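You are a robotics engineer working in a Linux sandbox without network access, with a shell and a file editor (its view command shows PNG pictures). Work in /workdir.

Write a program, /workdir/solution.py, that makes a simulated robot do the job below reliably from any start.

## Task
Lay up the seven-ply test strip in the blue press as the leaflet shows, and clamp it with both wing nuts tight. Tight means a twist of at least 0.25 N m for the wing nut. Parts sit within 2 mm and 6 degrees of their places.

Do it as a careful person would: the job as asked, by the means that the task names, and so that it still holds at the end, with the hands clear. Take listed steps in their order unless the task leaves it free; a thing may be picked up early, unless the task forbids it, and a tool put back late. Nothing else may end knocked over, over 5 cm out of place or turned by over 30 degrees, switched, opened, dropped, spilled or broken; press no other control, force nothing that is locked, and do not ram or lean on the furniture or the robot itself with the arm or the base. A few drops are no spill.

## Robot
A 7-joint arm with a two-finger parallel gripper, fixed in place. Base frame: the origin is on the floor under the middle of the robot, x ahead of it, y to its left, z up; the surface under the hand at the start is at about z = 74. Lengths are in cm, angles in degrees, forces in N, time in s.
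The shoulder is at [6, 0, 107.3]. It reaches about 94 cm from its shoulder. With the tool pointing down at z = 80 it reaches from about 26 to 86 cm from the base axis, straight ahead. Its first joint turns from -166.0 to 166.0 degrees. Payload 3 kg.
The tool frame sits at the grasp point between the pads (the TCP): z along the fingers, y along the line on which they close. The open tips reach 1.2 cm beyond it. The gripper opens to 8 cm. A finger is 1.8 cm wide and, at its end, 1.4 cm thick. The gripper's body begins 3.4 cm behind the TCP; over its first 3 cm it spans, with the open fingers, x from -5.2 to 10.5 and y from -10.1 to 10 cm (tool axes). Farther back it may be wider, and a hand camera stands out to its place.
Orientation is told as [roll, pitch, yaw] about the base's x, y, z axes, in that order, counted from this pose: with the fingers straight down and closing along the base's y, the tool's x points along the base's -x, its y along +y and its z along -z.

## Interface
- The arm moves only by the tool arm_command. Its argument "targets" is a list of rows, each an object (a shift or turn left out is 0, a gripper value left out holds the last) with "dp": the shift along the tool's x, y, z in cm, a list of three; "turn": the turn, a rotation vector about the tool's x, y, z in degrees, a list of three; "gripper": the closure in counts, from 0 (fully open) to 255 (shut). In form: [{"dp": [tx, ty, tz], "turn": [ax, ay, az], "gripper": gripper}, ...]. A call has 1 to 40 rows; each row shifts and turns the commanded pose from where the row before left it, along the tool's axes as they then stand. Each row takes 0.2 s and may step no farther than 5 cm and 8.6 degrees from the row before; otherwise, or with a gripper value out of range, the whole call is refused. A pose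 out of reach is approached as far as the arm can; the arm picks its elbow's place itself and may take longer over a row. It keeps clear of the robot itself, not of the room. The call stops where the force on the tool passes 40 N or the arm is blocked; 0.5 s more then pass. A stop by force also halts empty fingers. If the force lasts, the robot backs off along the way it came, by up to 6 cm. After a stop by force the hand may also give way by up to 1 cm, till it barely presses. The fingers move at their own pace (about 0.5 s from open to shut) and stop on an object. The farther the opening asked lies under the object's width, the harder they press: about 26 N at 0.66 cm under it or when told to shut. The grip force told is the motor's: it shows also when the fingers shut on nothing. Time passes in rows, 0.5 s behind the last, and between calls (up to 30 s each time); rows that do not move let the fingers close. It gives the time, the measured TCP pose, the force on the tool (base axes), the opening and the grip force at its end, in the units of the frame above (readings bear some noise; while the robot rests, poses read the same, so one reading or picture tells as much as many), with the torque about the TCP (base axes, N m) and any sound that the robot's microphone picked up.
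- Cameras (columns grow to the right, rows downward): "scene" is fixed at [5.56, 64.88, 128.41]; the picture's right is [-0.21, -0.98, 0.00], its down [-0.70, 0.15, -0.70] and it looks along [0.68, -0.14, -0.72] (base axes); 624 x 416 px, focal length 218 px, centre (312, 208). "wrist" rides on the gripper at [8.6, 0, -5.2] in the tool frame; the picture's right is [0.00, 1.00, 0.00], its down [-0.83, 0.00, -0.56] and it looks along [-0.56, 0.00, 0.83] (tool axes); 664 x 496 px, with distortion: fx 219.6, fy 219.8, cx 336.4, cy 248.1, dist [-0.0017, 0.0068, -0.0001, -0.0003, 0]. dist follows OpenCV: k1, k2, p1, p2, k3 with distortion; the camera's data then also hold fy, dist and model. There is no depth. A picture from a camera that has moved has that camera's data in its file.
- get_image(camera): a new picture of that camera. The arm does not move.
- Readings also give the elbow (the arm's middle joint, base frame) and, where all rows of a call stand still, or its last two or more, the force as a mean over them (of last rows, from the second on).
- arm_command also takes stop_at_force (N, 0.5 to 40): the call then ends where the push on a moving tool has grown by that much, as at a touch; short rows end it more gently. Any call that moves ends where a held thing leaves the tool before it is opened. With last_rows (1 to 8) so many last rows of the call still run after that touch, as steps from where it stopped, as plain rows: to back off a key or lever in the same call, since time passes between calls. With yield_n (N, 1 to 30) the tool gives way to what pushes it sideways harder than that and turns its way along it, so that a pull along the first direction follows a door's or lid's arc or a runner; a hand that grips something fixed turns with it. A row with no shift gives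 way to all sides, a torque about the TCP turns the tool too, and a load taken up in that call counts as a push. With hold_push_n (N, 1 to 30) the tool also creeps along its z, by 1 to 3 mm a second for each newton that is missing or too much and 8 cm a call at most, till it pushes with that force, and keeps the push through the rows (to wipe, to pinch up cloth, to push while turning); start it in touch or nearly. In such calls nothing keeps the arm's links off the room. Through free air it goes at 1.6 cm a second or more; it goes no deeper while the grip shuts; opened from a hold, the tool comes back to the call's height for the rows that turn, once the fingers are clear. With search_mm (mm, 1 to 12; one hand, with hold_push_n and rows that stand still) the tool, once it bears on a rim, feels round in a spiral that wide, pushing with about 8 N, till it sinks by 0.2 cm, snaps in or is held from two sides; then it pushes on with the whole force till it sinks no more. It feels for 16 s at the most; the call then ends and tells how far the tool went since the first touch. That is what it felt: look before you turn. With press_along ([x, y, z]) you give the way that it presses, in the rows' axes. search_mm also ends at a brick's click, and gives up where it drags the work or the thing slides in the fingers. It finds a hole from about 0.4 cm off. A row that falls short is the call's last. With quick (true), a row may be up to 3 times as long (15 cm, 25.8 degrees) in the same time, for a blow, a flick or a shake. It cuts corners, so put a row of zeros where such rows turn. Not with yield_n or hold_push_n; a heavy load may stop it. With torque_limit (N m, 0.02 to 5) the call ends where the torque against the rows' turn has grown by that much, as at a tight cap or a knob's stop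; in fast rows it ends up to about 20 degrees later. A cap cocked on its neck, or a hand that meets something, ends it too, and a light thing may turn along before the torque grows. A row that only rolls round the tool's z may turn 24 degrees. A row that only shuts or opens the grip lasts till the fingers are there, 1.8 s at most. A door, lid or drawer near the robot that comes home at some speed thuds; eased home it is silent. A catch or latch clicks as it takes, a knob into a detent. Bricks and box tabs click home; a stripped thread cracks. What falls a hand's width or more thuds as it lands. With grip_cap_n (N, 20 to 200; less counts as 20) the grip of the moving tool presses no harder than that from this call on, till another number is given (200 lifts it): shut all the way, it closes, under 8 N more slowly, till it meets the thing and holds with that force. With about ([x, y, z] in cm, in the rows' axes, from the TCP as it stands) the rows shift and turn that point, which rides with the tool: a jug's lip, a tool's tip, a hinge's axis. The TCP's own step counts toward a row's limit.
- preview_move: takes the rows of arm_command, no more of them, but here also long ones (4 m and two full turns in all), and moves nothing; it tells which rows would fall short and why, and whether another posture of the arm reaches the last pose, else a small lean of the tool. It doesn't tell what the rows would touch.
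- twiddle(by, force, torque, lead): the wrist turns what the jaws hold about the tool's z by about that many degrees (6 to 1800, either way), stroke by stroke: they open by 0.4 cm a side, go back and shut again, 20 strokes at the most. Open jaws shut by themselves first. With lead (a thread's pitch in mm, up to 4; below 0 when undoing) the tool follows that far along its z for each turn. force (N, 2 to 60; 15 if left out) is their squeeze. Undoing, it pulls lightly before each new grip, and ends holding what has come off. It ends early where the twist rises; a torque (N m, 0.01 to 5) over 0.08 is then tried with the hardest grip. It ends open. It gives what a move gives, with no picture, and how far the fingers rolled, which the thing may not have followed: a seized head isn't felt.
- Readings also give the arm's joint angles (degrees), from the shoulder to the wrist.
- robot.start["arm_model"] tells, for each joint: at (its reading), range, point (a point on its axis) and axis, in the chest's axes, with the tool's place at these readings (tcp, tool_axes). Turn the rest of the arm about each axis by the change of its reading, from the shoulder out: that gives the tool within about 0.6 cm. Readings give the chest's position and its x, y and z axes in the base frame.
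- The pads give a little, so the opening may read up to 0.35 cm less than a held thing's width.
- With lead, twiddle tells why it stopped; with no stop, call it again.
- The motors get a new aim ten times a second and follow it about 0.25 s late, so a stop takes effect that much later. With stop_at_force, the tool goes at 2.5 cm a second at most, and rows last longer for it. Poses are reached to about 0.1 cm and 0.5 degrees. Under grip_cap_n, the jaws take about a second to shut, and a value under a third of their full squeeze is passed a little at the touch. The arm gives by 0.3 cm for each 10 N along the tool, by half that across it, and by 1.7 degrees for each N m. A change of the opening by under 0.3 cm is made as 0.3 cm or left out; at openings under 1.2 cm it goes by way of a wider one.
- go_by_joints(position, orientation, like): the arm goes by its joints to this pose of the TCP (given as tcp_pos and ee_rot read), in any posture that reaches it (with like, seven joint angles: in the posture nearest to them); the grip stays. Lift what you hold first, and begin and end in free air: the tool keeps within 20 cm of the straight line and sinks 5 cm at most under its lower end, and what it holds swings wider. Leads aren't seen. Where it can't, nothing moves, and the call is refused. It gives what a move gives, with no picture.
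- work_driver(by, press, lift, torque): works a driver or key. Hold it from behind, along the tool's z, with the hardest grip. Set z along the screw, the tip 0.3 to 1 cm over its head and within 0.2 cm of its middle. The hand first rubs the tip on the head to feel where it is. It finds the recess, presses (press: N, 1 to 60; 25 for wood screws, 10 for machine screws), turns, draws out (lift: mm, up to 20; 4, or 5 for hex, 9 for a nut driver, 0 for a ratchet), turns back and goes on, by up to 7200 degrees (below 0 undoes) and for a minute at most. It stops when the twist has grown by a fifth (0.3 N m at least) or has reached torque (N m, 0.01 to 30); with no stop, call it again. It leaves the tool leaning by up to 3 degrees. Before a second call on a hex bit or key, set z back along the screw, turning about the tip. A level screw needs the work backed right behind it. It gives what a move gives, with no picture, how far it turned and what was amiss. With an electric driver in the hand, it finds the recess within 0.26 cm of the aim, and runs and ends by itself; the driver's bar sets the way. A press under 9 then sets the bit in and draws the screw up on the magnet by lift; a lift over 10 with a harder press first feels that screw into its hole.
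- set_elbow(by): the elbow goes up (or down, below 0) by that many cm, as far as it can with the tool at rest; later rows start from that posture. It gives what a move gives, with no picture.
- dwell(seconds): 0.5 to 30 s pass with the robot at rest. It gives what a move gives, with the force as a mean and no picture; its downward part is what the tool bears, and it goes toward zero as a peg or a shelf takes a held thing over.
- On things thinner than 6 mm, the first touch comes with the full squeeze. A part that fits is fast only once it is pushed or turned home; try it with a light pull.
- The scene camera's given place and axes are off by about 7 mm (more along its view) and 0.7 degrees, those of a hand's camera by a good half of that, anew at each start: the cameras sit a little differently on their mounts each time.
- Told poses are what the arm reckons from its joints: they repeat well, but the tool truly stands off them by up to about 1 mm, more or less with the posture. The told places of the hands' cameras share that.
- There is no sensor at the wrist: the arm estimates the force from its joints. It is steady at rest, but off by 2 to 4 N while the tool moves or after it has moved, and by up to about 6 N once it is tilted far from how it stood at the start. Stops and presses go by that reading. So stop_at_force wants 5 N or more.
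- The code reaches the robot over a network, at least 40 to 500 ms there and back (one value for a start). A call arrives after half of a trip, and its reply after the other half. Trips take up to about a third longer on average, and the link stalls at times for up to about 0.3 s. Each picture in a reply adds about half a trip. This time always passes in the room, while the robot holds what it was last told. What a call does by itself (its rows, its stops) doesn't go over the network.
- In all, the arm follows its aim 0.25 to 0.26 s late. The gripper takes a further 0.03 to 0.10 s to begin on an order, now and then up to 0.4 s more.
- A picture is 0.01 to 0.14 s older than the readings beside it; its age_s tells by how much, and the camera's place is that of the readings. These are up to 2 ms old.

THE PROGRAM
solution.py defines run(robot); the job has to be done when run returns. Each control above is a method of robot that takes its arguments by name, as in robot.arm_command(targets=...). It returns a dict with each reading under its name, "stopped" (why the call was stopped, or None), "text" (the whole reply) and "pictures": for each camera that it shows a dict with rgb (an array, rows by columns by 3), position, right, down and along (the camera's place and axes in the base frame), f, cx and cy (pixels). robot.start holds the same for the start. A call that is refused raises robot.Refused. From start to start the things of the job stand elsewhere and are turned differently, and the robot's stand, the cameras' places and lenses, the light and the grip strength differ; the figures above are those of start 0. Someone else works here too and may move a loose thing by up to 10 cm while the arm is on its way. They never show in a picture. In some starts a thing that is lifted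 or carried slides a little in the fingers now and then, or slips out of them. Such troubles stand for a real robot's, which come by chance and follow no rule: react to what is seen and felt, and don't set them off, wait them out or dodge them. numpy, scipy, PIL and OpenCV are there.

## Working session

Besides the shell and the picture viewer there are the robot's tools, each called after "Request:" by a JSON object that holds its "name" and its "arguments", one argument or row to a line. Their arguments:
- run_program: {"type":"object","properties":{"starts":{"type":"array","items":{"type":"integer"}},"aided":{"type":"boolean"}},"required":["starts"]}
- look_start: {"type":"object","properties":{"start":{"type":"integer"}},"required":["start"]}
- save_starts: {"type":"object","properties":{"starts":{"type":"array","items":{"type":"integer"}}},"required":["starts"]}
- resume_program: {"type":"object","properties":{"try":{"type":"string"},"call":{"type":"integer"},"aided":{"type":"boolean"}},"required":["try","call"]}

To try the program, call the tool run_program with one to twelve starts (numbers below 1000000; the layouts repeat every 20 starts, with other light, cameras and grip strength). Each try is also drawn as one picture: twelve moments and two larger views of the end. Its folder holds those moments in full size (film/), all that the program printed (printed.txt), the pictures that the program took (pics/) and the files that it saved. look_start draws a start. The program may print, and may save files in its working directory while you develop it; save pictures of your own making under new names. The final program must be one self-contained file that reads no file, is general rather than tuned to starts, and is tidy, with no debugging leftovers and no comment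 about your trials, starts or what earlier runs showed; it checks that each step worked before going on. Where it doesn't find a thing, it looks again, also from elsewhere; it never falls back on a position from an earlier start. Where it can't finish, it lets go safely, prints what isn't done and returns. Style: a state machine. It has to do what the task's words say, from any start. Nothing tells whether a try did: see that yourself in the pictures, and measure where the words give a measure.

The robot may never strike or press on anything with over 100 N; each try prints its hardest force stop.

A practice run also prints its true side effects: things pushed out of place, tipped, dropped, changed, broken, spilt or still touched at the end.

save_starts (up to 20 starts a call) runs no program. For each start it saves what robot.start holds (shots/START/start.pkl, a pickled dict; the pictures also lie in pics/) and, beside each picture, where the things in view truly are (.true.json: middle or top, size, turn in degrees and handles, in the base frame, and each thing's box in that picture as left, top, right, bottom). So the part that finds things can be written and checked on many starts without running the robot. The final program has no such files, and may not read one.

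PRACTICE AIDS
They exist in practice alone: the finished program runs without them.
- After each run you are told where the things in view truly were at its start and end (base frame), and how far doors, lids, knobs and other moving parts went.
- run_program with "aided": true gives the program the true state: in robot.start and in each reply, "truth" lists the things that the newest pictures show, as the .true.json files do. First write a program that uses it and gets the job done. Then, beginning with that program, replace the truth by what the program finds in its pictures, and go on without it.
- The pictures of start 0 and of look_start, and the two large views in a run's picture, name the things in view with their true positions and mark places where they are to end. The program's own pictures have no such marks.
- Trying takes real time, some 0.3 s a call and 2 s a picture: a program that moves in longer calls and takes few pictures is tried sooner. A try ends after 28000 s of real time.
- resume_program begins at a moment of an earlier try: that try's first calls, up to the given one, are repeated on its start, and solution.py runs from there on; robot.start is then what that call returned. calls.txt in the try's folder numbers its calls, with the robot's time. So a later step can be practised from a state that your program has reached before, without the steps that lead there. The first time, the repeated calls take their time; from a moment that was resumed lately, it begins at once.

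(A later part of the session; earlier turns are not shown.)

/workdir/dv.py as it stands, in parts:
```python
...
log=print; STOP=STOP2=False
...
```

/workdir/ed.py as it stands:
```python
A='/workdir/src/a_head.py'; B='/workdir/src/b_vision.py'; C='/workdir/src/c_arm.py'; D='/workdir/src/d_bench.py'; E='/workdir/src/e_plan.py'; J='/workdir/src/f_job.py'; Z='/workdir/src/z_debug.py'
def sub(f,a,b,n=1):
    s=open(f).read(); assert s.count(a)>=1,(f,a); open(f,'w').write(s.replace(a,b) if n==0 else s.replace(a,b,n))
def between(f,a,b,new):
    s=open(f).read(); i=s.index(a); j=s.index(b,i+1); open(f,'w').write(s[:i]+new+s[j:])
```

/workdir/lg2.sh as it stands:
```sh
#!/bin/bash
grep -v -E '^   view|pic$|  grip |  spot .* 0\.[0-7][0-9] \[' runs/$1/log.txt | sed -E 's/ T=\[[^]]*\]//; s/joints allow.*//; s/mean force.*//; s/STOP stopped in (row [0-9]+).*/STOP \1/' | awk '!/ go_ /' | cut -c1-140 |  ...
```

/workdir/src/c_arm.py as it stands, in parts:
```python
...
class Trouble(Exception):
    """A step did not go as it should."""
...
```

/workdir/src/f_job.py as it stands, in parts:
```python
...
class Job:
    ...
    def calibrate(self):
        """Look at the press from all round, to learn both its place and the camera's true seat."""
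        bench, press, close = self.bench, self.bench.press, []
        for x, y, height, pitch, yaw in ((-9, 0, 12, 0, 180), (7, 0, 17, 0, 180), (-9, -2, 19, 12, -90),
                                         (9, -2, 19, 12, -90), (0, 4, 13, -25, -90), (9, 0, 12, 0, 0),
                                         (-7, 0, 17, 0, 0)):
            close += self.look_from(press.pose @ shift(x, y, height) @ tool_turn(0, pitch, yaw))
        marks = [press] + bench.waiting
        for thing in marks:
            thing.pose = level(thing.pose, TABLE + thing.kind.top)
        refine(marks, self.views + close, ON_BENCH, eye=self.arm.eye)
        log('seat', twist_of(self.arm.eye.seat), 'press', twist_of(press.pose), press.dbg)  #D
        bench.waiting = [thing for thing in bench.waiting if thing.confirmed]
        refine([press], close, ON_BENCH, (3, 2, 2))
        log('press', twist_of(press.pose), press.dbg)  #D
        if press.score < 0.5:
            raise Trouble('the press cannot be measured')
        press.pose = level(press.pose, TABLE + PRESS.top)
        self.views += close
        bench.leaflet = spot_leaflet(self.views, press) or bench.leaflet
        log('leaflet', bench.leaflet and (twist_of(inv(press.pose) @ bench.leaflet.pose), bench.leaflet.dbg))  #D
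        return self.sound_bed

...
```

```bash
cd /workdir && grep -n -E 'spot press |^  press |^  seat ' runs/071_start475/log.txt | cut -c1-200; ls runs/071_start475; sed -n 15,159p src/a_head.py
```

```text
18:  spot press 0.65 0.58 [ 40.5   41.69  75.1    0.02   0.   134.89]
19:  spot press 0.54 0.49 [ 46.93  35.22  75.41  -0.     0.01 134.98]
20:  spot press 0.47 0.45 [ 34.96  47.24  75.1    0.02   0.   134.78]
63:  seat [ 0.02  0.59 -0.63  0.12 -0.22 -0.05] press [ 41.22  41.47  75.75  -0.03  -0.03 135.02] [(240, 0.09), (259, 0.97), (240, 0.19), (381, 0.89), (0, 0)]
64:  press [ 41.25  41.44  75.71  -0.06  -0.04 135.02] [(180, 0.12), (208, 0.97), (180, 0.19), (248, 0.91), (0, 0)]
109:  spot press 0.84 0.89 [ 42.06  40.61  75.83  -0.07   0.05 134.97]
110:  spot press 0.55 0.51 [ 47.23  35.42  75.89  -0.    -0.   135.02]
111:  spot press 0.42 0.44 [ 35.26  47.4   75.85   0.    -0.   134.94]
154:  seat [-0.01  0.57 -0.6   0.09 -0.17 -0.07] press [ 42.05  40.64  75.75   0.01   0.06 135.02] [(240, 0.9), (257, 0.99), (240, 0.87), (382, 0.9), (0, 0)]
155:  press [ 42.05  40.63  75.74   0.03   0.11 135.02] [(180, 0.88), (208, 0.99), (180, 0.87), (248, 0.91), (0, 0)]
calls.txt
film
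film.png
log.txt
pics
printed.txt
solution.py
states.pkl

# ---------------------------------------------------------------- the things of the job

TABLE = 74.0

# size: length, width, thickness.  top: usual height of the top face over the bench.
# tint and spread: log brightness, log red/green and log green/blue against the bench.
Kind = namedtuple('Kind', 'name count size top tint spread')
PRESS = Kind('press', 1, (37.0, 10.0, 1.8), 1.8, (-0.5, -0.27, -0.34), (1.2, 0.24, 0.24))
FACE = Kind('face veneer', 2, (21.0, 5.2, 0.3), 2.1, (-0.4, 0.58, 0.25), (0.9, 0.16, 0.16))
CORE = Kind('core veneer', 2, (21.0, 5.2, 0.3), 2.1, (0.15, 0.24, 0.48), (0.7, 0.11, 0.16))
BAND = Kind('crossband', 9, (7.0, 5.2, 0.35), 2.15, (0.6, 0.08, 0.19), (0.55, 0.11, 0.14))
PLATE = Kind('pressure plate', 1, (21.0, 5.2, 1.0), 1.0, (0.55, 0.0, -0.03), (0.8, 0.09, 0.11))
BEAM = Kind('clamp beam', 1, (32.0, 4.0, 3.0), 3.0, (-0.4, 0.38, 0.33), (0.8, 0.11, 0.15))
BOARD = Kind('nut board', 1, (24.0, 6.0, 0.8), 0.8, (-0.55, 0.28, 0.26), (0.8, 0.14, 0.18))
WASHER = Kind('washer', 2, (2.8, 2.8, 0.4), 2.0, (0.2, 0.01, -0.01), (0.9, 0.11, 0.14))
NUT = Kind('wing nut', 2, (5.4, 2.0, 2.6), 1.0, (0.0, 0.28, 1.0), (1.3, 0.22, 0.42))
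LEAFLET = Kind('leaflet', 1, (42.0, 29.0, 0.3), 0.0, (0.65, 0.04, 0.06), (0.45, 0.1, 0.13))
BLOCKS = (PRESS, FACE, CORE, BAND, PLATE, BEAM, BOARD)

STUD_X, STUD_TOP, PITCH = 13.8, 7.6, 0.15
GUIDES_X, GUIDE_Y, GUIDE_TOP = (3.5, 9.8), 3.08, 3.05
HUB_RADIUS, HUB_HEIGHT, WING_THICKNESS, NUT_SPAN = 0.98, 1.17, 0.4, 5.3
WING = ((0.9, 0.08), (2.6, 1.17), (2.67, 2.13), (2.36, 2.5), (1.8, 2.5), (0.72, 1.17))
LEAFLET_SLOPE, LEAFLET_FOOT = 60.0, 0.45

# ---------------------------------------------------------------- geometry

DOWN = np.diag([-1.0, 1.0, -1.0, 1.0])
inv = np.linalg.inv
norm = np.linalg.norm


def shift(x=0.0, y=0.0, z=0.0):
    pose = np.eye(4)
    pose[:3, 3] = x, y, z
    return pose


def turn(x=0.0, y=0.0, z=0.0):
    """The rotation by a rotation vector."""
    pose = np.eye(4)
    pose[:3, :3] = cv2.Rodrigues(np.radians([x, y, z]))[0]
    return pose


def tool_turn(roll=0.0, pitch=0.0, yaw=0.0):
    """The tool's axes for an orientation as the robot tells it."""
    return turn(z=yaw) @ turn(y=pitch) @ turn(x=roll) @ DOWN


def twist_of(pose):
    return np.r_[pose[:3, 3], Rotation.from_matrix(pose[:3, :3]).as_rotvec(degrees=True)]


def pose_of(twist):
    return shift(*twist[:3]) @ turn(*twist[3:])


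def apply(pose, points):
    return np.asarray(points, float) @ pose[:3, :3].T + pose[:3, 3]


def heading(vector):
    return np.degrees(np.arctan2(vector[1], vector[0]))


def tilt(pose):
    return np.degrees(np.arccos(np.clip(pose[2, 2], -1, 1)))


def apart(pose, other):
    """The level distance between two poses."""
    return norm(pose[:2, 3] - other[:2, 3])


def circle(count):
    angles = np.arange(count) * 2 * np.pi / count
    return np.c_[np.cos(angles), np.sin(angles), np.zeros(count)]


def lattice(xs, ys, zs):
    return np.array(list(product(xs, ys, zs)), float)


def level(pose, height):
    """The pose laid flat at a height."""
    return shift(*pose[:2, 3], height) @ turn(z=heading(pose[:3, 0]))


def screwed(pose, stud, angle):
    """The pose carried down a stud's thread by an angle."""
    return stud @ shift(z=-PITCH * angle / 360) @ turn(z=-angle) @ inv(stud) @ pose


def differs(pose, other, distance, angle):
    twist = twist_of(inv(pose) @ other)
    return norm(twist[:3]) > distance or norm(twist[3:]) > angle


def solids(kind):
    """A thing's convex pieces, as point sets in its own frame."""
    if kind is NUT:
        ring = circle(16) * HUB_RADIUS
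        wing = np.array([(x, y * WING_THICKNESS / 2, z) for x, z in WING for y in (-1, 1)])
        return np.vstack([ring, ring + (0, 0, HUB_HEIGHT)]), wing, wing * (-1, 1, 1)
    rim = outline(kind)[0][::2] * (1, 1, 0)
    return np.vstack([rim, rim - (0, 0, kind.size[2])]),


@lru_cache(None)
def outline(kind):
    """Points on the edges of the top face, their outward normals, and the side that each lies on."""
    length, width, _ = kind.size
    edges, bevel = [], 0.15 * (kind in (PRESS, BEAM))
    for side, normal in enumerate(circle(4)):
        if kind is WASHER:
            edges += [(way * length / 2, way, side) for way in circle(40)[10 * side:10 * side + 10]]
        else:
            out, half = (width / 2, length / 2) if side % 2 else (length / 2, width / 2)
            edges += [(normal * out + np.cross((0, 0, along), normal) - (0, 0, bevel), normal, side)
                      for along in np.linspace(0.3 - half, half - 0.3, int(min(half * 6, 40)))]
    for x, radius in {BEAM: ((STUD_X, 0.575), (-STUD_X, 0.575)), WASHER: ((0, 0.53),)}.get(kind, ()):
        edges += [(way * radius + (x, 0, 0), -way, 4) for way in circle(16)]
    return tuple(np.array(column) for column in zip(*edges))


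class Thing:
    """A nut's origin is the middle of its seat; that of all others the middle of the top face."""

    astray = examined = shifted = held = ends = False
    tint = twist = None

    def __init__(self, kind, pose, score=0.0):
        self.kind, self.pose = kind, pose
        self.score = self.weakest = score

    @property
    def middle(self):
        return apply(self.pose, (0, 0, 1.2 if self.kind is NUT else 0))

    @property
    def confirmed(self):
        return self.score > 0.6 and self.weakest > 0.25
```

```bash
cd /workdir && cat src/b_vision.py
```

```text
# ---------------------------------------------------------------- seeing

# How far a fit may shift and turn a thing, or the camera on its mount, from where it was expected.
ON_BENCH = np.array([1.0, 1.0, 0.03, 0.1, 0.1, 5.0])
ANYHOW = np.array([1.0, 1.0, 0.4, 3.0, 2.0, 5.0])
FALLEN = np.array([2.0, 2.0, 2.0, 20.0, 12.0, 12.0])
IN_HAND = np.array([0.4, 0.06, 0.2, 0.4, 3.0, 0.5])
MOUNT = np.array([0.25, 0.25, 0.25, 0.3, 0.3, 0.3])
BLEACHED = 245


def finger_corners(opening, side):
    """The pad and the shank of one finger, in the tool frame."""
    pad = [(x, y, z) for x in (-0.9, 0.9) for y, z in ((0, 1.2), (1.4, 1.2), (0, -0.9), (1.6, -0.9))]
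    shank = [(x, y, z) for x in (-1.05, 1.05) for y, z in ((0.1, -0.7), (1.6, -0.7), (0.3, -3.5), (3.0, -3.5))]
    return [(np.array(part) + (0, opening / 2, 0)) * (1, side, 1) for part in (pad, shank)]


class Eye:
    """What is learnt about the wrist camera: its true seat on the mount and its colour cast."""

    def __init__(self):
        self.seat = np.eye(4)
        self.grey = np.array([np.log(105), 0.05, 0.1])

    def balance(self, views):
        """Take the commonest dull colour on the bench as grey."""
        spots = np.vstack([circle(180) * radius + (0, 0, TABLE) for radius in range(50, 86, 2)])
        tints = np.vstack([view.sample(view.logs, view.project(spots))[view.sees(spots)] for view in views])
        grey = self.grey
        for width in (2, 1.5, 1, 1, 1):
            weights = np.exp(-0.5 * (((tints - grey) / (0.25, 0.04, 0.05) / width) ** 2).sum(1))
            grey = weights @ tints / weights.sum()
        self.grey[1:] = grey[1:]

    def likeness(self, logs, kind, tint=None):
        """How like the kind's colour the tints are; the pale crossbands lose their hue in bright light."""
        tint = self.grey + kind.tint if tint is None else tint
        distance = ((logs - tint.astype(np.float32)) / np.float32(kind.spread)) ** 2
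        if kind is BAND:
            distance[..., 1:] *= np.clip((np.log(BLEACHED) - logs[..., :1]) / 0.1, 0, 1)
        return 1 / (1 + distance.sum(-1) ** 3)


class View:
    """One picture of the wrist camera, with the hand's own outline masked out."""

    def __init__(self, eye, shot, tool, opening):
        self.eye, self.tool = eye, tool
        self.lens = shot['f'], shot.get('fy', shot['f']), shot['cx'] - 0.5, shot['cy'] - 0.5
        self.distortion = shot.get('dist', np.zeros(5))
        self.told = shift(*shot['position'])
        axes = np.array([shot['right'], shot['down'], shot['along']], float).T
        self.told[:3, :3] = Rotation.from_matrix(axes).as_matrix()
        self.rgb = cv2.GaussianBlur(np.asarray(shot['rgb'], np.float32), (0, 0), 0.6)
        red, green, blue = np.moveaxis(np.log(self.rgb + 4), 2, 0)
        self.logs = np.dstack([green, red - green, green - blue])
        self.logs[self.rgb[..., 1] > BLEACHED, 1:] = eye.grey[1:]
        hidden = np.zeros(green.shape, np.uint8)
        hidden[int(0.86 * len(hidden)):] = 1
        for part in finger_corners(opening, 1) + finger_corners(opening, -1):
            cv2.fillConvexPoly(hidden, cv2.convexHull(self.project(apply(tool, part)).astype(np.int32)), 1)
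        self.clear = 1 - cv2.dilate(hidden, np.ones((15, 15), np.uint8)).astype(np.float32)
        self.clear[:3] = self.clear[:, :3] = self.clear[:, -3:] = 0

    @property
    def pose(self):
        return self.told @ self.eye.seat

    def project(self, points):
        pose = self.pose
        local = (points - pose[:3, 3]) @ pose[:3, :3]
        x, y = np.moveaxis(local[..., :2] / np.maximum(local[..., 2:], 0.01), -1, 0)
        k1, k2, p1, p2 = self.distortion[:4]
        square = np.minimum(x * x + y * y, 5)
        gain = 1 + k1 * square + k2 * square * square
        fx, fy, cx, cy = self.lens
        far = square >= 5
        return np.stack([cx + fx * (x * gain + ~far * 2 * p1 * x * y + p2 * (square + 2 * x * x * ~far)),
                         cy + fy * (y * gain + ~far * 2 * p2 * x * y + p1 * (square + 2 * y * y * ~far))], -1)

    @staticmethod
    def sample(image, pixels, how=cv2.INTER_LINEAR):
        grid = np.clip(pixels, -50, 2000).astype(np.float32).reshape(len(pixels), -1, 2)
        return cv2.remap(image, grid, None, how).reshape(pixels.shape[:-1] + image.shape[2:])

    def sees(self, points):
        return self.sample(self.clear, self.project(points)) > 0.99

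    def tint_of(self, thing):
        """The colour that the thing's top face has in this light."""
        rim, normals, sides = outline(thing.kind)
        points = apply(thing.pose, (rim - 0.5 * normals)[sides < 4])
        points = points[self.sees(points)]
        return np.median(self.sample(self.logs, self.project(points)), 0) if len(points) > 3 else None

    def plan(self, middle, span, step, height):
        """The picture redrawn as a plan of one level: tints, visibility and each cell's place."""
        line = np.arange(-round(span / step), round(span / step) + 1) * step
        places = np.dstack(np.meshgrid(middle[0] + line, middle[1] + line) + (np.full((len(line),) * 2, height),))
        pixels = self.project(places)
        return self.sample(self.logs, pixels), self.sample(self.clear, pixels) > 0.99, places

    def edges(self, thing, reach):
        """Search across the thing's outline: model points, image normals, offsets and sides."""
        rim, normals, sides = outline(thing.kind)
        camera = apply(inv(thing.pose), self.pose[:3, 3])
        facing = ((camera - rim) * normals).sum(1)
        wall = facing * thing.kind.size[2] * self.lens[0] / ((camera - rim) ** 2).sum(1)
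        usable = (wall < 0.7) | ((wall > reach + 2.5) & (thing.kind is not PRESS))
        usable &= norm(camera - rim, axis=1) < 60
        feet = (wall >= 0.7) & (sides < 4) & thing.held
        rim = np.vstack([rim[usable], rim[feet] * (1, 1, -1) - (0, 0, thing.kind.size[2])])
        normals, sides = np.vstack([normals[usable], normals[feet]]), np.r_[sides[usable], sides[feet]]
        if not len(rim):
            return None
        pixels = self.project(apply(thing.pose, rim))
        along = self.project(apply(thing.pose, rim + 0.02 * np.cross((0, 0, 1), normals))) - pixels
        along /= norm(along, axis=1, keepdims=True) + 1e-9
        across = along[:, ::-1] * (1, -1)
        across *= np.sign(((self.project(apply(thing.pose, rim + 0.02 * normals)) - pixels) * across).sum(1))[:, None]
        steps = np.arange(-reach - 1, reach + 1.01, 0.5)
        lines = pixels[:, None] + across[:, None] * steps[:, None]
        clear = self.sample(self.clear, lines) > 0.99
        visible = clear[:, abs(steps) <= 3].all(1)
        profile = sum(self.sample(self.rgb, lines + k * along[:, None], cv2.INTER_CUBIC) for k in (-1, 0, 1)) / 3
        slope = norm(profile[:, 2:] - profile[:, :-2], axis=2)
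        before, peak, after = slope[:, :-2], slope[:, 1:-1], slope[:, 2:]
        inside = self.sample(self.logs, lines[:, 2:-2] - 2.5 * across[:, None])
        merit = (peak >= before) * (peak >= after) * (peak > 4) * np.sqrt(peak)
        merit = merit * self.eye.likeness(inside, thing.kind, thing.tint)
        merit = merit * clear[:, 2:-2] * np.exp(-0.5 * (steps[2:-2] / reach) ** 2)
        best = np.arange(len(rim)), merit.argmax(1)
        bend = np.minimum(before[best] - 2 * peak[best] + after[best], -1e-6)
        offsets = steps[2:-2][best[1]] + np.clip(0.25 * (before[best] - after[best]) / bend, -0.5, 0.5)
        offsets[merit[best] < 0.25] = 99
        return rim[visible], across[visible], offsets[visible], sides[visible]


def refine(things, views, freedom, reaches=(8, 6, 4, 3, 2, 2), eye=None):
    """Fit the things, and an eye's seat if given, to the pictures; a score is the share of outline confirmed."""
    starts = [thing.pose for thing in things] + [np.eye(4)]
    stiffness = np.r_[np.tile(freedom, len(things)), MOUNT] ** -2.0
    for reach in reaches:
        slopes, offsets, owners = [np.zeros((0, len(stiffness)))], [[]], [np.zeros((0, 2))]
        for view, (k, thing) in product(views, enumerate(things)):
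            found = view.edges(thing, reach)
            if found is None or not len(found[0]):
                continue
            rim, across, offset, sides = found
            points = apply(thing.pose, rim)
            pull = np.stack([((view.project(points + step) - view.project(points)) * across).sum(1) * 100
                             for step in np.eye(3) / 100], 1)
            slope = np.zeros((len(rim), len(stiffness)))
            own = pull @ thing.pose[:3, :3]
            slope[:, 6 * k:6 * k + 6] = np.c_[own, np.radians(np.cross(rim, own))]
            if eye:
                own = -pull @ view.pose[:3, :3]
                slope[:, -6:] = np.c_[own, np.radians(np.cross(apply(inv(view.pose), points), own))]
            slopes.append(slope)
            offsets.append(offset)
            owners.append(np.c_[np.full(len(rim), k), sides])
        slopes, offsets, owners = np.vstack(slopes), np.concatenate(offsets), np.vstack(owners)
        poses = [thing.pose for thing in things] + [eye.seat if eye else np.eye(4)]
        moved = np.concatenate([twist_of(inv(start) @ pose) for start, pose in zip(starts, poses)])
        step = np.zeros(len(stiffness))
        for scale in (reach, reach / 2, reach / 3):
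            weights = (offsets < 50) / (1 + ((offsets - slopes @ step) / scale) ** 2) ** 2
            step = np.linalg.solve(slopes.T @ (slopes * weights[:, None]) + np.diag(stiffness),
                                   slopes.T @ (weights * offsets) - moved * stiffness)
        for k, thing in enumerate(things):
            thing.pose = thing.pose @ pose_of(step[6 * k:6 * k + 6])
        if eye:
            eye.seat = eye.seat @ pose_of(step[-6:])
    confirmed = abs(offsets - slopes @ step) < 1.2
    for k, thing in enumerate(things):
        sides = [confirmed[(owners == (k, side)).all(1)] for side in range(5)]
        shares = [side.mean() for side in sides if len(side) >= 3]
        thing.score = float(np.mean(shares)) if len(shares) >= 3 - thing.held else 0.0
        thing.weakest = min((side.mean() for side in sides[:4] if len(side) >= 8), default=thing.score)
        thing.ends = bool(sides[0].sum() + sides[2].sum() + sides[4].sum() > 5)
        thing.dbg = [(len(s), round(float(s.mean()), 2) if len(s) else 0) for s in sides]  #D


def slid(image, x, y):
    """The image read at an offset of whole cells."""
    return cv2.warpAffine(image, np.float32([[1, 0, -round(x)], [0, 1, -round(y)]]), image.shape[::-1],
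                          flags=cv2.INTER_NEAREST)


def contrast(one, other):
    return np.minimum(cv2.transform(cv2.absdiff(one, other), np.float32([[3.0, 3.0, 3.0]])), 1)


def peaks(scores, least, gap):
    """The cells where the score is highest within the gap, best first."""
    rows, columns = np.nonzero((scores > least) & (scores >= cv2.dilate(scores, np.ones((gap, gap), np.uint8))))
    return sorted(zip(rows, columns), key=lambda cell: -scores[cell])[:14]


def spot_blocks(view, wanted, middle, span, least=0.33):
    """Rough poses of rectangular things, by their colour and their four sides; wanted are (kind, top) pairs."""
    step, plane = 0.25, TABLE + 2.0
    logs, seen, places = view.plan(middle, span, step, plane)
    camera, size = view.pose[:3, 3], seen.shape
    likeness = {kind: np.where(seen, view.eye.likeness(logs, kind), np.float32(0.5)) for kind, _ in wanted}
    best = [(kind, (camera[2] - plane) / (camera[2] - TABLE - top), np.zeros(size, np.float32), np.zeros(size))
            for kind, top in wanted]
    for angle in range(0, 180, 3):
        spin = cv2.getRotationMatrix2D(((size[0] - 1) / 2,) * 2, angle, 1)
        tints = cv2.warpAffine(logs, spin, size)
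        known = cv2.erode(cv2.warpAffine(seen.astype(np.uint8), spin, size), np.ones((5, 5), np.uint8)) > 0
        steps = [np.where(known, contrast(np.roll(tints, 2, axis), np.roll(tints, -1, axis)), np.float32(0.35))
                 for axis in (0, 1)]
        for kind, scale, scores, angles in best:
            length, width = np.array(kind.size[:2]) * scale / step
            box = int(length / 2 - 1) * 2 + 1, int(width / 2 - 1) * 2 + 1
            long_side, end = cv2.blur(steps[0], (box[0], 1)), cv2.blur(steps[1], (1, box[1]))
            sides = [slid(long_side, 0, 0.5 + width / 2), slid(long_side, 0, 0.5 - width / 2),
                     slid(end, 0.5 + length / 2, 0), slid(end, 0.5 - length / 2, 0)]
            score = cv2.blur(cv2.warpAffine(likeness[kind], spin, size), box)
            score *= sum(sides) / 8 + np.minimum.reduce(sides) / 2
            score = cv2.warpAffine(score, spin, size, flags=cv2.INTER_LINEAR | cv2.WARP_INVERSE_MAP)
            angles[score > scores] = angle
            np.maximum(scores, score, out=scores)
    return [Thing(kind, shift(*(camera + (places[cell] - camera) / scale)) @ turn(z=angles[cell]), scores[cell])
            for kind, scale, scores, angles in best for cell in peaks(scores, least, 25)]


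def spot_washers(view, top, middle, span):
    """Rough poses of washers: grey rings that stand out from their ground and their hole."""
    step = 0.125
    logs, seen, places = view.plan(middle, span, step, TABLE + top)

    def ring(image, radius):
        return [np.roll(image, tuple(np.round(way[:2] * radius / step).astype(int)), (0, 1)) for way in circle(12)]

    face = ring(logs, 1.0)
    mean = sum(face) / len(face)
    scores = sum(ring(view.eye.likeness(logs, WASHER) * seen, 1.0)) / len(face)
    scores *= sum(contrast(mean, ground) for ground in ring(logs, 1.8)) / len(face)
    scores *= contrast(mean, cv2.blur(logs, (3, 3))) * (1 - sum(contrast(mean, part) for part in face) / len(face))
    return [Thing(WASHER, shift(*places[cell]), scores[cell]) for cell in peaks(scores, 0.15, 25)]


def spot_nuts(view, top, middle, span):
    """Rough places of wing nuts: patches of brass of about their size."""
    logs, seen, places = view.plan(middle, span, 0.25, TABLE + top)
    brass = view.eye.likeness(logs, NUT) * seen
    scores = cv2.GaussianBlur(brass, (0, 0), 6) - cv2.GaussianBlur(brass, (0, 0), 16)
    return [Thing(NUT, shift(*places[cell]), scores[cell]) for cell in peaks(scores, 0.07, 17)]


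def spot_leaflet(views, press):
    """The leaflet on its stand, found by the long step from bench to brighter paper behind the press; else None."""
    half = LEAFLET.size[0] / 2
    foot = np.c_[np.linspace(1 - half, half - 1, 12), np.zeros((12, 2))]
    rise = apply(turn(x=-LEAFLET_SLOPE), (0, -1, 0))
    ends = np.array([(side * (half - 0.6), 0, 0) + rise * up for side in (-1, 1) for up in (2, 5, 8)])
    paper = np.vstack([foot + 0.7 * rise, ends])
    beyond = np.vstack([foot + (0, 0.7, 0), ends + np.sign(ends * (1, 0, 0)) * 1.4])
    places = lattice(np.arange(-22, 22.1), np.arange(-36, -9, 0.5), [LEAFLET_FOOT - PRESS.top])
    maps = [np.dstack([view.logs[..., 0], view.clear, view.eye.likeness(view.logs, LEAFLET)]) for view in views]
    guesses = []
    for angle in range(-24, 25, 2):
        points = apply(press.pose, places[:, None] + apply(turn(z=angle), [paper, beyond])[:, None])
        steps = []
        for view, layers in zip(views, maps):
            light, clear, like = np.moveaxis(view.sample(layers, view.project(points).reshape(-1, len(paper), 2)), 2, 0)
            (inner, outer), seen = np.split(light, 2), np.prod(np.split(clear, 2), 0)
            steps.append(seen * like[:len(places)] * np.clip((inner - outer - 0.1) / 0.25, 0, 1))
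        scores = np.max(steps, 0).mean(1)
        stand = press.pose @ shift(*places[scores.argmax()]) @ turn(z=angle) @ turn(x=-LEAFLET_SLOPE)
        guesses.append(Thing(LEAFLET, stand @ shift(y=-LEAFLET.size[1] / 2), scores.max()))
    guesses.sort(key=lambda guess: -guess.score)
    log('leaflet guesses', [(round(g.score, 2), twist_of(inv(press.pose) @ g.pose)[:2].round(1).tolist()) for g in guesses[:3]])  #D
    fits = [remeasure(guess, views, (1, 1, 1, 0.3, 1, 2), (14, 10, 8, 6, 4, 3, 2)) for guess in guesses[:4]]
    return next((best for best in (max(fits, key=lambda fit: fit.score), guesses[0]) if best.score > 0.5), None)


class NutFit:
    """Matches the silhouette of a wing nut with the brass seen round a place."""

    def __init__(self, views, place):
        self.solids = solids(NUT)
        self.patches = []
        for view in views:
            radius = 4.3 * view.lens[0] / norm(view.pose[:3, 3] - place)
            grid = np.array(list(product(np.linspace(-radius, radius, 49), repeat=2)))
            pixels = grid[norm(grid, axis=1) < radius] + view.project(place)
            pixels = pixels[view.sample(view.clear, pixels) > 0.99]
            if len(pixels) > 700:
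                brass, bleached = self.brass(view, pixels)
                self.patches.append((view, pixels[~bleached], brass[~bleached], max(radius / 24, 1.6)))

    @staticmethod
    def brass(view, pixels):
        """How like brass each pixel is, and where a highlight leaves that open."""
        logs, (_, green, blue) = view.sample(view.logs, pixels), view.sample(view.rgb, pixels).T
        _, reddish, yellowish = (logs - view.eye.grey).T
        brass = (yellowish - 2.5 * np.maximum(reddish - 0.25, 0) - 0.4 * np.maximum(3.8 - logs[:, 0], 0) - 0.3) / 0.36
        gleam = np.where(green > 185, np.log((green + 1) / (blue + 1)) - view.eye.grey[2], 0)
        return np.clip(brass, gleam > 0.35, 1), (gleam <= 0.35) & ((gleam > 0.1) | (green > 240))

    def centre(self, place):
        """The point near the place at which the lines of sight to the brass meet."""
        stiffness, pull = 0.02 * np.eye(3), 0.02 * place
        for view, pixels, brass, _ in self.patches:
            pixel = (brass ** 2 @ pixels + view.project(place)) / (brass @ brass + 1)
            ray = view.pose[:3, :3] @ np.r_[(pixel - view.lens[2:]) / view.lens[:2], 1]
            across = np.eye(3) - np.outer(ray, ray) / (ray @ ray)
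            stiffness, pull = stiffness + across, pull + across @ view.pose[:3, 3]
        return np.linalg.solve(stiffness, pull)

    def drawn(self, pose):
        for view, pixels, brass, blur in self.patches:
            outside = np.inf
            for solid in self.solids:
                hull = cv2.convexHull(view.project(apply(pose, solid)).astype(np.float32))[:, 0]
                normals = (np.roll(hull, -1, 0) - hull)[:, ::-1] * (1, -1)
                normals /= norm(normals, axis=1, keepdims=True) + 1e-9
                outside = np.minimum(outside, (normals @ pixels.T - (normals * hull).sum(1)[:, None]).max(0))
            yield np.clip(0.5 - outside / (2 * blur), 0, 1), brass

    def misfit(self, pose):
        return np.concatenate([model - brass for model, brass in self.drawn(pose)])

    def improve(self, start, freedom, rounds=8):
        """The nut near the start that fits best; its score is the overlap of model and brass."""
        if not self.patches:
            return Thing(NUT, start)
        pose, stiffness = start, np.asarray(freedom, float) ** -2.0
        nudges = np.array([0.03, 0.03, 0.03, 1.0, 1.0, 1.0])
        for _ in range(rounds):
            misfit = self.misfit(pose)
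            slopes = np.stack([self.misfit(pose @ pose_of(nudge)) - misfit for nudge in np.diag(nudges)], 1) / nudges
            step = np.linalg.solve(slopes.T @ slopes + np.diag(stiffness),
                                   -slopes.T @ misfit - stiffness * twist_of(inv(start) @ pose))
            pose = pose @ pose_of(step)
        model, brass = np.hstack(list(self.drawn(pose)))
        return Thing(NUT, pose, np.minimum(model, brass).sum() / (np.maximum(model, brass).sum() + 1e-6))


def fit_nut(views, place):
    """The pose of a wing nut near the place, which may stand, lie on its hub or lean on its wing tips."""
    fit, rough = NutFit(views, place), []
    if not fit.patches:
        return Thing(NUT, shift(*place))
    for middle, (lying, span) in product((place, fit.centre(place)), ((0, 180), (90, 360), (119, 360))):
        starts = [shift(*middle) @ turn(z=yaw) @ turn(x=lying) @ shift(z=-1.25) for yaw in range(0, span, 20)]
        starts.sort(key=lambda start: norm(fit.misfit(start)))
        rough += [fit.improve(start, (1, 1, 1, 3, 8, 5), 4) for start in starts[:span // 180]]
    return fit.improve(max(rough, key=lambda nut: nut.score).pose, (1, 1, 1, 10, 10, 15))


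def remeasure(thing, views, freedom, reaches=(8, 6, 4, 3, 2, 2)):
    """The thing as the pictures show it near its known pose."""
    if thing.kind is NUT:
        return NutFit(views, thing.middle).improve(thing.pose, freedom)
    fitted = copy(thing)
    refine([fitted], views, freedom, reaches)
    return fitted


def fit_held(part, view):
    """The pose of a part in the hand, which may have slid or pivoted between the pads."""
    if part.kind is NUT:
        slid_only, turned = (remeasure(part, [view], (0.1, 0.1, 0.1) + (angle,) * 3) for angle in (0.01, 5))
        return turned if turned.score > slid_only.score + 0.02 else slid_only
    part.held, part.tint = True, view.tint_of(part)
    held, fits = inv(view.tool) @ part.pose, [remeasure(part, [view], IN_HAND, (4, 3, 2, 2))]
    slides = [(x, 0, 0) for x in (0, 0.7, -0.7, 1.6, -1.6, 2.6, -2.6)] + [(0, 0.5, 0)]
    for x, z, pitch in slides + [(0, 0, pitch) for pitch in (8, -8, 18, -18)]:
        if fits[-1].score > 0.88:
            break
        part.pose = view.tool @ shift(x, 0, z) @ turn(y=pitch) @ held
        fit = remeasure(part, [view], IN_HAND, (14, 10, 6, 4, 3, 2))
        fits += [fit] * (fit.ends or not x)
    return max(fits, key=lambda fit: fit.score + 0.06 * (fit is fits[0]))


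def fit_fallen(rough, views):
    """The pose of a part that may lie at any slope."""
    pitch = 12 if rough.kind.size[0] > 10 else 24
    fits = [remeasure(Thing(rough.kind, rough.pose @ turn(*slope, 0)), views, FALLEN, (12, 9, 6, 4, 3, 2))
            for slope in ((0, 0), (28, 0), (-28, 0), (0, pitch), (0, -pitch))]
    return remeasure(max(fits, key=lambda fit: fit.score + fit.weakest), views, FALLEN)
```

```bash
cd /workdir && python - <<'E'
import glob,re
rows=[]
for f in sorted(glob.glob('runs/*/log.txt')):
    for l in open(f):
        if l.startswith('  press [') and '[(' in l:
            d=eval(l[l.index('[('):])
            sh=[s for n,s in d[:4] if n>=8]
            rows.append((min(sh),round(sum(sh)/len(sh),2),f.split('/')[1],d[:4]))
rows.sort()
print(len(rows))
for r in rows[:14]: print(r)
E
cat dv.py | head -80; cat src/d_bench.py
```

```text
145
(0.12, 0.55, '071_start475', [(180, 0.12), (208, 0.97), (180, 0.19), (248, 0.91)])
(0.6, 0.82, '029_start104', [(180, 0.86), (208, 0.93), (180, 0.6), (248, 0.9)])
(0.64, 0.83, '024_start36', [(180, 0.88), (207, 0.99), (180, 0.64), (247, 0.82)])
(0.69, 0.81, '033_start211', [(180, 0.76), (207, 0.96), (180, 0.69), (247, 0.85)])
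(0.69, 0.86, '042_start415', [(180, 0.69), (207, 0.96), (180, 0.87), (247, 0.94)])
(0.7, 0.86, '029_start101', [(180, 0.7), (207, 0.98), (180, 0.83), (247, 0.92)])
(0.71, 0.84, '042_start416', [(180, 0.84), (210, 0.99), (180, 0.71), (250, 0.84)])
(0.71, 0.85, '029_start104', [(180, 0.88), (208, 0.99), (180, 0.81), (248, 0.71)])
(0.71, 0.85, '029_start104', [(180, 0.88), (208, 1.0), (180, 0.81), (248, 0.71)])
(0.71, 0.85, '056_start438', [(180, 0.71), (209, 0.98), (180, 0.81), (249, 0.92)])
(0.72, 0.84, '042_start401', [(180, 0.76), (209, 0.99), (180, 0.72), (249, 0.88)])
(0.72, 0.85, '029_start104', [(180, 0.87), (208, 0.99), (180, 0.72), (248, 0.84)])
(0.73, 0.84, '056_start421', [(180, 0.73), (209, 1.0), (180, 0.78), (249, 0.87)])
(0.73, 0.85, '007_start5', [(145, 0.81), (208, 0.95), (145, 0.73), (208, 0.92)])
import glob,json,pickle,sys,time,numpy as np,cv2
np.set_printoptions(precision=2,suppress=True,linewidth=170)
for _f in sorted(glob.glob('/workdir/src/[a-y]_*.py')): exec(compile(open(_f).read(),_f,'exec'))
log=print; STOP=STOP2=False
def shot(path):
    c=json.load(open(path+'.json')); c['rgb']=cv2.imread(path+'.png')[:,:,::-1].copy(); return c
def oldview(eye,path,op=8.0):
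    c=shot(path); T=shift(*c['position']); T[:3,:3]=np.array([c['right'],c['down'],c['along']]).T
    M=shift(8.63,0,-5.13); a=np.radians(34.2); M[:3,:3]=np.array([[0,1,0],[-np.cos(a),0,-np.sin(a)],[-np.sin(a),0,np.cos(a)]]).T
    return View(eye,c,T@inv(M),op)
def grid(ims,cols,name='v/m.png'):
    h=max(i.shape[0] for i in ims);w=max(i.shape[1] for i in ims)
    ims=[np.pad(i,((0,h-i.shape[0]+2),(0,w-i.shape[1]+2),(0,0))) for i in ims]
    while len(ims)%cols: ims.append(ims[0]*0)
    cv2.imwrite(name,np.vstack([np.hstack(ims[k:k+cols]) for k in range(0,len(ims),cols)]))
def draw(v,things,sc=1,crop=None,mask=True):
    im=v.rgb[:,:,::-1]*((0.6+0.4*v.clear[...,None]) if mask else 1); im=cv2.resize(np.clip(im,0,255).astype(np.uint8),None,fx=sc,fy=sc,interpolation=cv2.INTER_CUBIC)
    for t in things:
        if t.kind is NUT:
            for s in solids(NUT):
                cv2.polylines(im,[cv2.convexHull(np.round(((v.project(apply(t.pose,s))+.5)*sc-.5)*16).astype(np.int32))],True,(0,255,0),1,cv2.LINE_AA,4)
            continue
        P=outline(t.kind)[0] if t.kind is not LEAFLET else np.c_[np.linspace(-21,21,40),np.zeros((40,2))]
        for p in (v.project(apply(t.pose,P))+.5)*sc-.5:
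            if abs(p).max()<5000: cv2.circle(im,(int(round(p[0])),int(round(p[1]))),0 if sc<2 else 1,(0,255,0),-1)
    if crop is not None: im=im[int(crop[1]*sc):int(crop[3]*sc),int(crop[0]*sc):int(crop[2]*sc)]
    return im
import re,io
class Run:
    def __init__(s,name):
        s.dir=glob.glob('/workdir/runs/'+name)[0]; L=open(s.dir+'/log.txt').read().split('\n')
        V=[l.split(None,2)[1:] for l in L if l.startswith('   view')]; F=sorted(glob.glob(s.dir+'/pics/*wrist.png'))
        F=F[len(F)-len(V):]
        s.meta={int(v[0]):(f[:-4],np.vstack([np.reshape(json.loads(v[1].rsplit(' ',1)[0]),(3,4)),[0,0,0,1]]),float(v[1].rsplit(' ',1)[1])) for v,f in zip(V,F)}
        s.S=pickle.load(open(s.dir+'/states.pkl','rb')); s.eye=s.state(10**9)[1]['eye']
    def state(s,n,name=None):
        class U(pickle.Unpickler):
            def persistent_load(self,k): return globals()[k]
        return U(io.BytesIO([x for x in s.S if x[0]<=n and name in (None,x[1])][-1][3])).load()
    def job(s,n,name=None):
        d,a,nm=s.state(n,name)
        class R: start=pickle.load(open('/workdir/shots/0/start.pkl','rb')); Refused=KeyError
        j=Job(R); j.__dict__.update(d); j.arm.__dict__.update(a); j.planner.bench=j.bench; j.arm.eye=s.eye; return j
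    def view(s,n):
        f,T,op=s.meta[n]; T[:3,:3]=Rotation.from_matrix(T[:3,:3]).as_matrix(); return View(s.eye,shot(f),T,op)
    def show(s,ns,things=(),cols=3,sc=1,crop=None):
        ims=[]
        for n in ns:
            im=draw(s.view(n),things,sc,crop,False).copy(); cv2.putText(im,str(n),(4,18),0,.6,(0,255,0),2); ims.append(im)
        grid(ims,cols)
def pan(v,F,w,h,res=.04,gain=1.5,tick=1):
    gx,gy=np.meshgrid(np.arange(-w/2,w/2,res),np.arange(-h/2,h/2,res)); im=v.sample(v.rgb,v.project(apply(F,np.dstack([gx,gy,gx*0]))),cv2.INTER_CUBIC)
    im=np.clip(im*gain,0,255).astype(np.uint8)[:,:,::-1].copy()
    for x in range(-int(w/2),int(w/2)+1):
        for y in range(-int(h/2),int(h/2)+1):
            if x%tick==0 and y%tick==0: cv2.circle(im,(int(round((x+w/2)/res)),int(round((y+h/2)/res))),2 if x==0 or y==0 else 1,(0,255,0) if x%5==0 and y%5==0 else (0,0,255),-1)
    return im

# ---------------------------------------------------------------- the bench as it is known

class Bench:
    """The press, the leaflet, the parts that wait or are laid, and the racks under them."""

    def __init__(self, shoulder):
        self.shoulder = shoulder
        self.press = self.leaflet = None
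        self.waiting, self.laid, self.homes, self.racks = [], [], [], []

    def furnish(self):
        """Note where each part was found, and the racks that the plies and the washers lie on."""
        self.homes = [Thing(thing.kind, thing.pose) for thing in self.waiting if thing.kind is not NUT]
        raised = [home for home in self.homes if home.pose[2, 3] > TABLE + 1.5]
        for kinds in ((FACE, CORE), (BAND,)):
            plies = [home for home in raised if home.kind in kinds]
            if plies:
                middle, (length, width), angle = cv2.minAreaRect(self.footprint(plies))
                self.racks.append(post(shift(*middle, TABLE + 0.8) @ turn(z=angle), length + 1.2, width + 1.2))
                self.racks += [post(level(ply.pose, TABLE + 1.7), ply.kind.size[0] + 1.6, 3.3) for ply in plies]
        washers = [home.middle for home in raised if home.kind is WASHER]
        for middle in washers:
            block = shift(*middle[:2], TABLE + 1.55) @ turn(z=heading(washers[0] - washers[-1]))
            self.racks.append(post(block, 1.6 if len(washers) > 1 else 4.8, 4.8))

    @staticmethod
    def footprint(things):
        return np.vstack([apply(thing.pose, outline(thing.kind)[0]) for thing in things])[:, :2].astype(np.float32)

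    def obstacles(self, without=None):
        boxes = list(self.racks)
        if self.press:
            press = self.press.pose
            boxes.append(post(press, *PRESS.size[:2]))
            for x, y in product((-1, 1), repeat=2):
                boxes += [post(press @ shift(x * along, y * GUIDE_Y), 1.4, 0.85, GUIDE_TOP) for along in GUIDES_X]
                boxes.append(post(press @ shift(x * 16.9, y * 3.5), 1.3, 1.3, 0.4))
            for x in (-1, 1):
                boxes.append(post(press @ shift(x * 10.98), 0.8, 2.7, GUIDE_TOP))
                boxes.append(post(press @ shift(x * STUD_X), 1.1, 1.1, STUD_TOP))
        if self.leaflet:
            boxes.append((self.leaflet.pose @ shift(z=-8), np.array(LEAFLET.size) / 2 + (0.3, 0.5, 8)))
        for thing in self.waiting + self.laid:
            if thing is without:
                continue
            if thing.kind is NUT:
                boxes.append((thing.pose @ shift(z=1.3), np.array(NUT.size) / 2))
            else:
                boxes.append(post(thing.pose, *thing.kind.size[:2]))
        return Obstacles(boxes)

    def from_studs(self, place):
        """The level distance of a place from the line between the studs."""
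        x, y, _ = apply(inv(self.press.pose), place)
        return np.hypot(max(abs(x) - STUD_X, 0), y)

    def in_press(self, thing):
        points = apply(inv(self.press.pose) @ thing.pose, np.vstack(solids(thing.kind)))
        return bool(((abs(points[:, 0]) < 16.3) & (abs(points[:, 1]) < 4.2)).any())

    def inland(self, place):
        """How far a place lies inside the area that the press and the racks span, and so from the bench's edges."""
        hull = cv2.convexHull(self.footprint([home for home in self.homes if home.kind is not WASHER] + [self.press]))
        return cv2.pointPolygonTest(hull, tuple(place[:2]), True)

    def free_places(self, without):
        """Places on the bare bench among the racks, away from the press, the roomiest first."""
        places = apply(self.press.pose, lattice(np.arange(-40, 41, 2), np.arange(0, 33, 2), [-PRESS.top]))
        places = places[[self.from_studs(place) > 10 and self.inland(place) > 2.0 for place in places]]
        rooms = self.obstacles(without).distances(places + (0, 0, 0.5), 9.0)
        radii = norm(places[:, :2] - self.shoulder[:2], axis=1)
        chosen = []
        for k in np.argsort(0.4 * np.maximum(abs(radii - 52) - 16, 0) - rooms):
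            if rooms[k] > 3.5 and all(norm(places[k] - other) > 3.5 for other in chosen):
                chosen.append(places[k])
        return chosen[:12]

    def on_leaflet(self, view, thing):
        """Whether the line of sight to the thing ends on the leaflet, which shows the parts too."""
        if not self.leaflet:
            return False
        face = inv(self.leaflet.pose)
        camera, place = apply(face, view.pose[:3, 3]), apply(face, thing.pose[:3, 3])
        crossing = camera + (place - camera) * camera[2] / (camera[2] - place[2] + 1e-9)
        return place[2] < 0.5 and (abs(crossing[:2]) < np.array(LEAFLET.size[:2]) / 2 + 0.5).all()

    def echo(self, view, thing):
        """Whether the line of sight to a nut or a washer passes through one that is known."""
        sight = thing.pose[:3, 3] - view.pose[:3, 3]
        return any(norm(np.cross(other.middle - view.pose[:3, 3], sight)) < 1.8 * norm(sight)
                   for other in self.waiting + self.laid if other.kind is thing.kind and other.kind not in BLOCKS)

    def known(self, thing, fallen):
        """Whether a find is one of the things already noted."""
        near = 1.5 if fallen else thing.kind.size[1] * 0.8
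        return any(other.kind is thing.kind and norm((other.middle - thing.middle) * (1, 1, 0.7)) < near
                   for other in self.waiting + self.laid)

    def glimpse(self, views, kinds, middle, fallen):
        """Rough finds of these kinds, best first; fallen things may lie at any height."""
        wanted = [(kind, top) for kind in kinds
                  for top in (min(kind.top, kind.size[2]) + np.arange(0, 8.1, 1.6) if fallen else [kind.top])]
        blocks = [pair for pair in wanted if pair[0] in BLOCKS]
        rough = []
        for view in views:
            area = (view.tool[:2, 3], 38) if middle is None else (middle, 24)
            seen = spot_blocks(view, blocks, *area, 0.2 if fallen else 0.33) if blocks else []
            for kind, top in wanted:
                if kind not in BLOCKS:
                    seen += (spot_nuts if kind is NUT else spot_washers)(view, top, *area)
            rough += [thing for thing in seen if not self.on_leaflet(view, thing) and not self.echo(view, thing)
                      and 18 < apart(thing.pose, shift(*self.shoulder)) < 95]
        return sorted(rough, key=lambda thing: -thing.score)

    def spot(self, views, kinds, middle=None, fallen=False):
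        """The things of these kinds that the pictures show and that are not yet known, best first."""
        rough, found = self.glimpse(views, kinds, middle, fallen), []
        for kind in kinds:
            distinct, gap = [], 1.5 if fallen else min(kind.size[0] * 0.7, 4.5)
            for thing in rough:
                if (thing.kind is kind and not self.known(thing, fallen)
                        and all(norm(thing.pose[:3, 3] - other.pose[:3, 3]) > gap for other in distinct)):
                    distinct.append(thing)
            for guess in distinct[:8 if fallen else kind.count + 2]:
                place = guess.pose[:3, 3]
                if kind is NUT:
                    nearest = sorted(views, key=lambda view: norm(view.pose[:3, 3] - place))
                    thing = fit_nut([view for view in nearest if view.sees(place[None])[0]][:3], place)
                    thing.score -= max(0, abs(thing.middle[2] - TABLE - 1.4) - (9 if fallen else 1.5))
                elif fallen:
                    thing = fit_fallen(guess, views)
                    thing.score = (3 * thing.score + thing.weakest) / 4
                else:
                    thing = remeasure(guess, views, ON_BENCH * (1, 1, 0.1 if kind is BOARD else 10, 1, 1, 1))
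                    thing.score = (thing.score + guess.score) / 2
                thing.astray = fallen
                log('spot', kind.name, '%.2f %.2f' % (guess.score, thing.score), twist_of(thing.pose))  #D
                if thing.score > (0.5 if kind in (PRESS, BOARD) else 0.62) and self.rests(thing):
                    found.append(thing)
        return sorted(found, key=lambda thing: -thing.score)

    def rests(self, thing):
        """Whether a find is neither sunk in the bench nor, if it is taken to have fallen, afloat in the air."""
        gap = self.obstacles().gap(apply(thing.pose, np.vstack(solids(thing.kind)))) if thing.astray else 0
        return thing.middle[2] > TABLE - 0.2 and gap < 2.0

    def note(self, found, least=0.0):
        """Add what is new among the finds to the things that wait, the surest first."""
        for thing in sorted(found, key=lambda thing: -thing.score):
            count = sum(other.kind is thing.kind for other in self.waiting + self.laid)
            if (count < thing.kind.count and thing.score > least and not self.known(thing, thing.astray)
                    and (thing.astray or self.from_studs(thing.middle) > 4.5)):
                self.waiting.append(thing)

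    def bears_washer(self, board):
        return any((abs(apply(inv(board.pose), thing.middle)[:2]) < (13, 1.5)).all()
                   for thing in self.waiting if thing.kind is WASHER)

    def missing(self):
        known = [thing.kind for thing in self.waiting + self.laid]
        return [kind for kind in (FACE, CORE, BAND, PLATE, BEAM, WASHER, NUT) if known.count(kind) < kind.count]
```

```bash
cd /workdir && python - <<'E'
from ed import *
sub(J,"        if press.score < 0.5:\n            raise Trouble('the press cannot be measured')","        if not press.confirmed:\n            raise Trouble('the press cannot be measured')")
E
grep -n -E '^   #(38[5-9]|39[0-9]|40[0-3]) |let go|in hand|TROUBLE|sound|^== (carry|lay|grasp)' runs/071_start529/log.txt | awk -F: '$1>800' | sed -E 's/joints allow.*//; s/STOP stopped in (row [0-9]+)(.{0,70}).*/STOP \1\2/' | cut -c1-220 | grep -B14 -A10 -m1 '#395'; sed -n 1,304p src/e_plan.py | grep -n -A42 'def letting_go'
```

```text
102:def letting_go(kind, goal, held):
103-    """The tool's pose for opening: the part just over its goal, the fingertips clear of what it rests on."""
104-    tool = goal @ inv(held)
105-    sole = apply(goal, np.vstack(solids(kind)))[:, 2].min()
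106-    return shift(z=0.1 + max(0.0, sole - tool[2, 3] + tip_depth(tool, kind.size[1]))) @ tool
107-
108-
109-class Planner:
110-    """Chooses grips, places to put things down and ways that keep the hand clear."""
111-
112-    def __init__(self, arm, bench):
113-        self.arm, self.bench = arm, bench
114-
115-    def seat(self, step):
116-        """The pose in which the step's part is to end."""
117-        return self.bench.press.pose @ shift(step.x, 0, step.base + (0 if step.kind is NUT else step.kind.size[2]))
118-
119-    def easiest(self, goals, part, grip, favourite=None):
120-        """The goal at which the hand has room and the arm is most at ease; None if there is none."""
121-        obstacles, options = self.bench.obstacles(part), []
122-        favourite = self.arm.joints[6] if favourite is None else favourite
123-        for goal in goals:
124-            tool = letting_go(part.kind, goal, inv(grip.hold))
125-            room = obstacles.room(tool, grip.width + 1.0, 0.45)
126-            joints = self.arm.posture(tool, obstacles) if room > 0.12 else None
127-            if joints is not None:
128-                options.append(((abs(joints[6] - favourite) + abs(joints[4])) / 400 - min(room, 0.3), goal))
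129-        return min(options, key=lambda option: option[0])[1] if options else None
130-
131-    def seating(self, part, step, grip):
132-        """The pose in the press to which the part can be brought with this grip; else None."""
133-        _, closing, fingers, place = grip.hold[:3].T
134-        on_axis = fingers[2] < -0.985 and norm(place[:2]) < 1
135-        if part.kind is not step.kind or abs(closing[2]) > 0.13 or part.kind is NUT and not on_axis:
136-            return None
137-        flips = range(0, 360, 30 if part.kind in (WASHER, NUT) else 180)
138-        return self.easiest([self.seat(step) @ turn(z=flip) for flip in flips], part, grip,
139-                            -185 if part.kind is NUT else None)
140-
141-    @staticmethod
142-    def resting(nut, grip):
143-        """How a nut so held can be set on the bench: upright enough to stand, else flat on its hub, else as it is."""
144-        axis = np.cross(grip.hold[:3, 2], (0, 0, -1))
```

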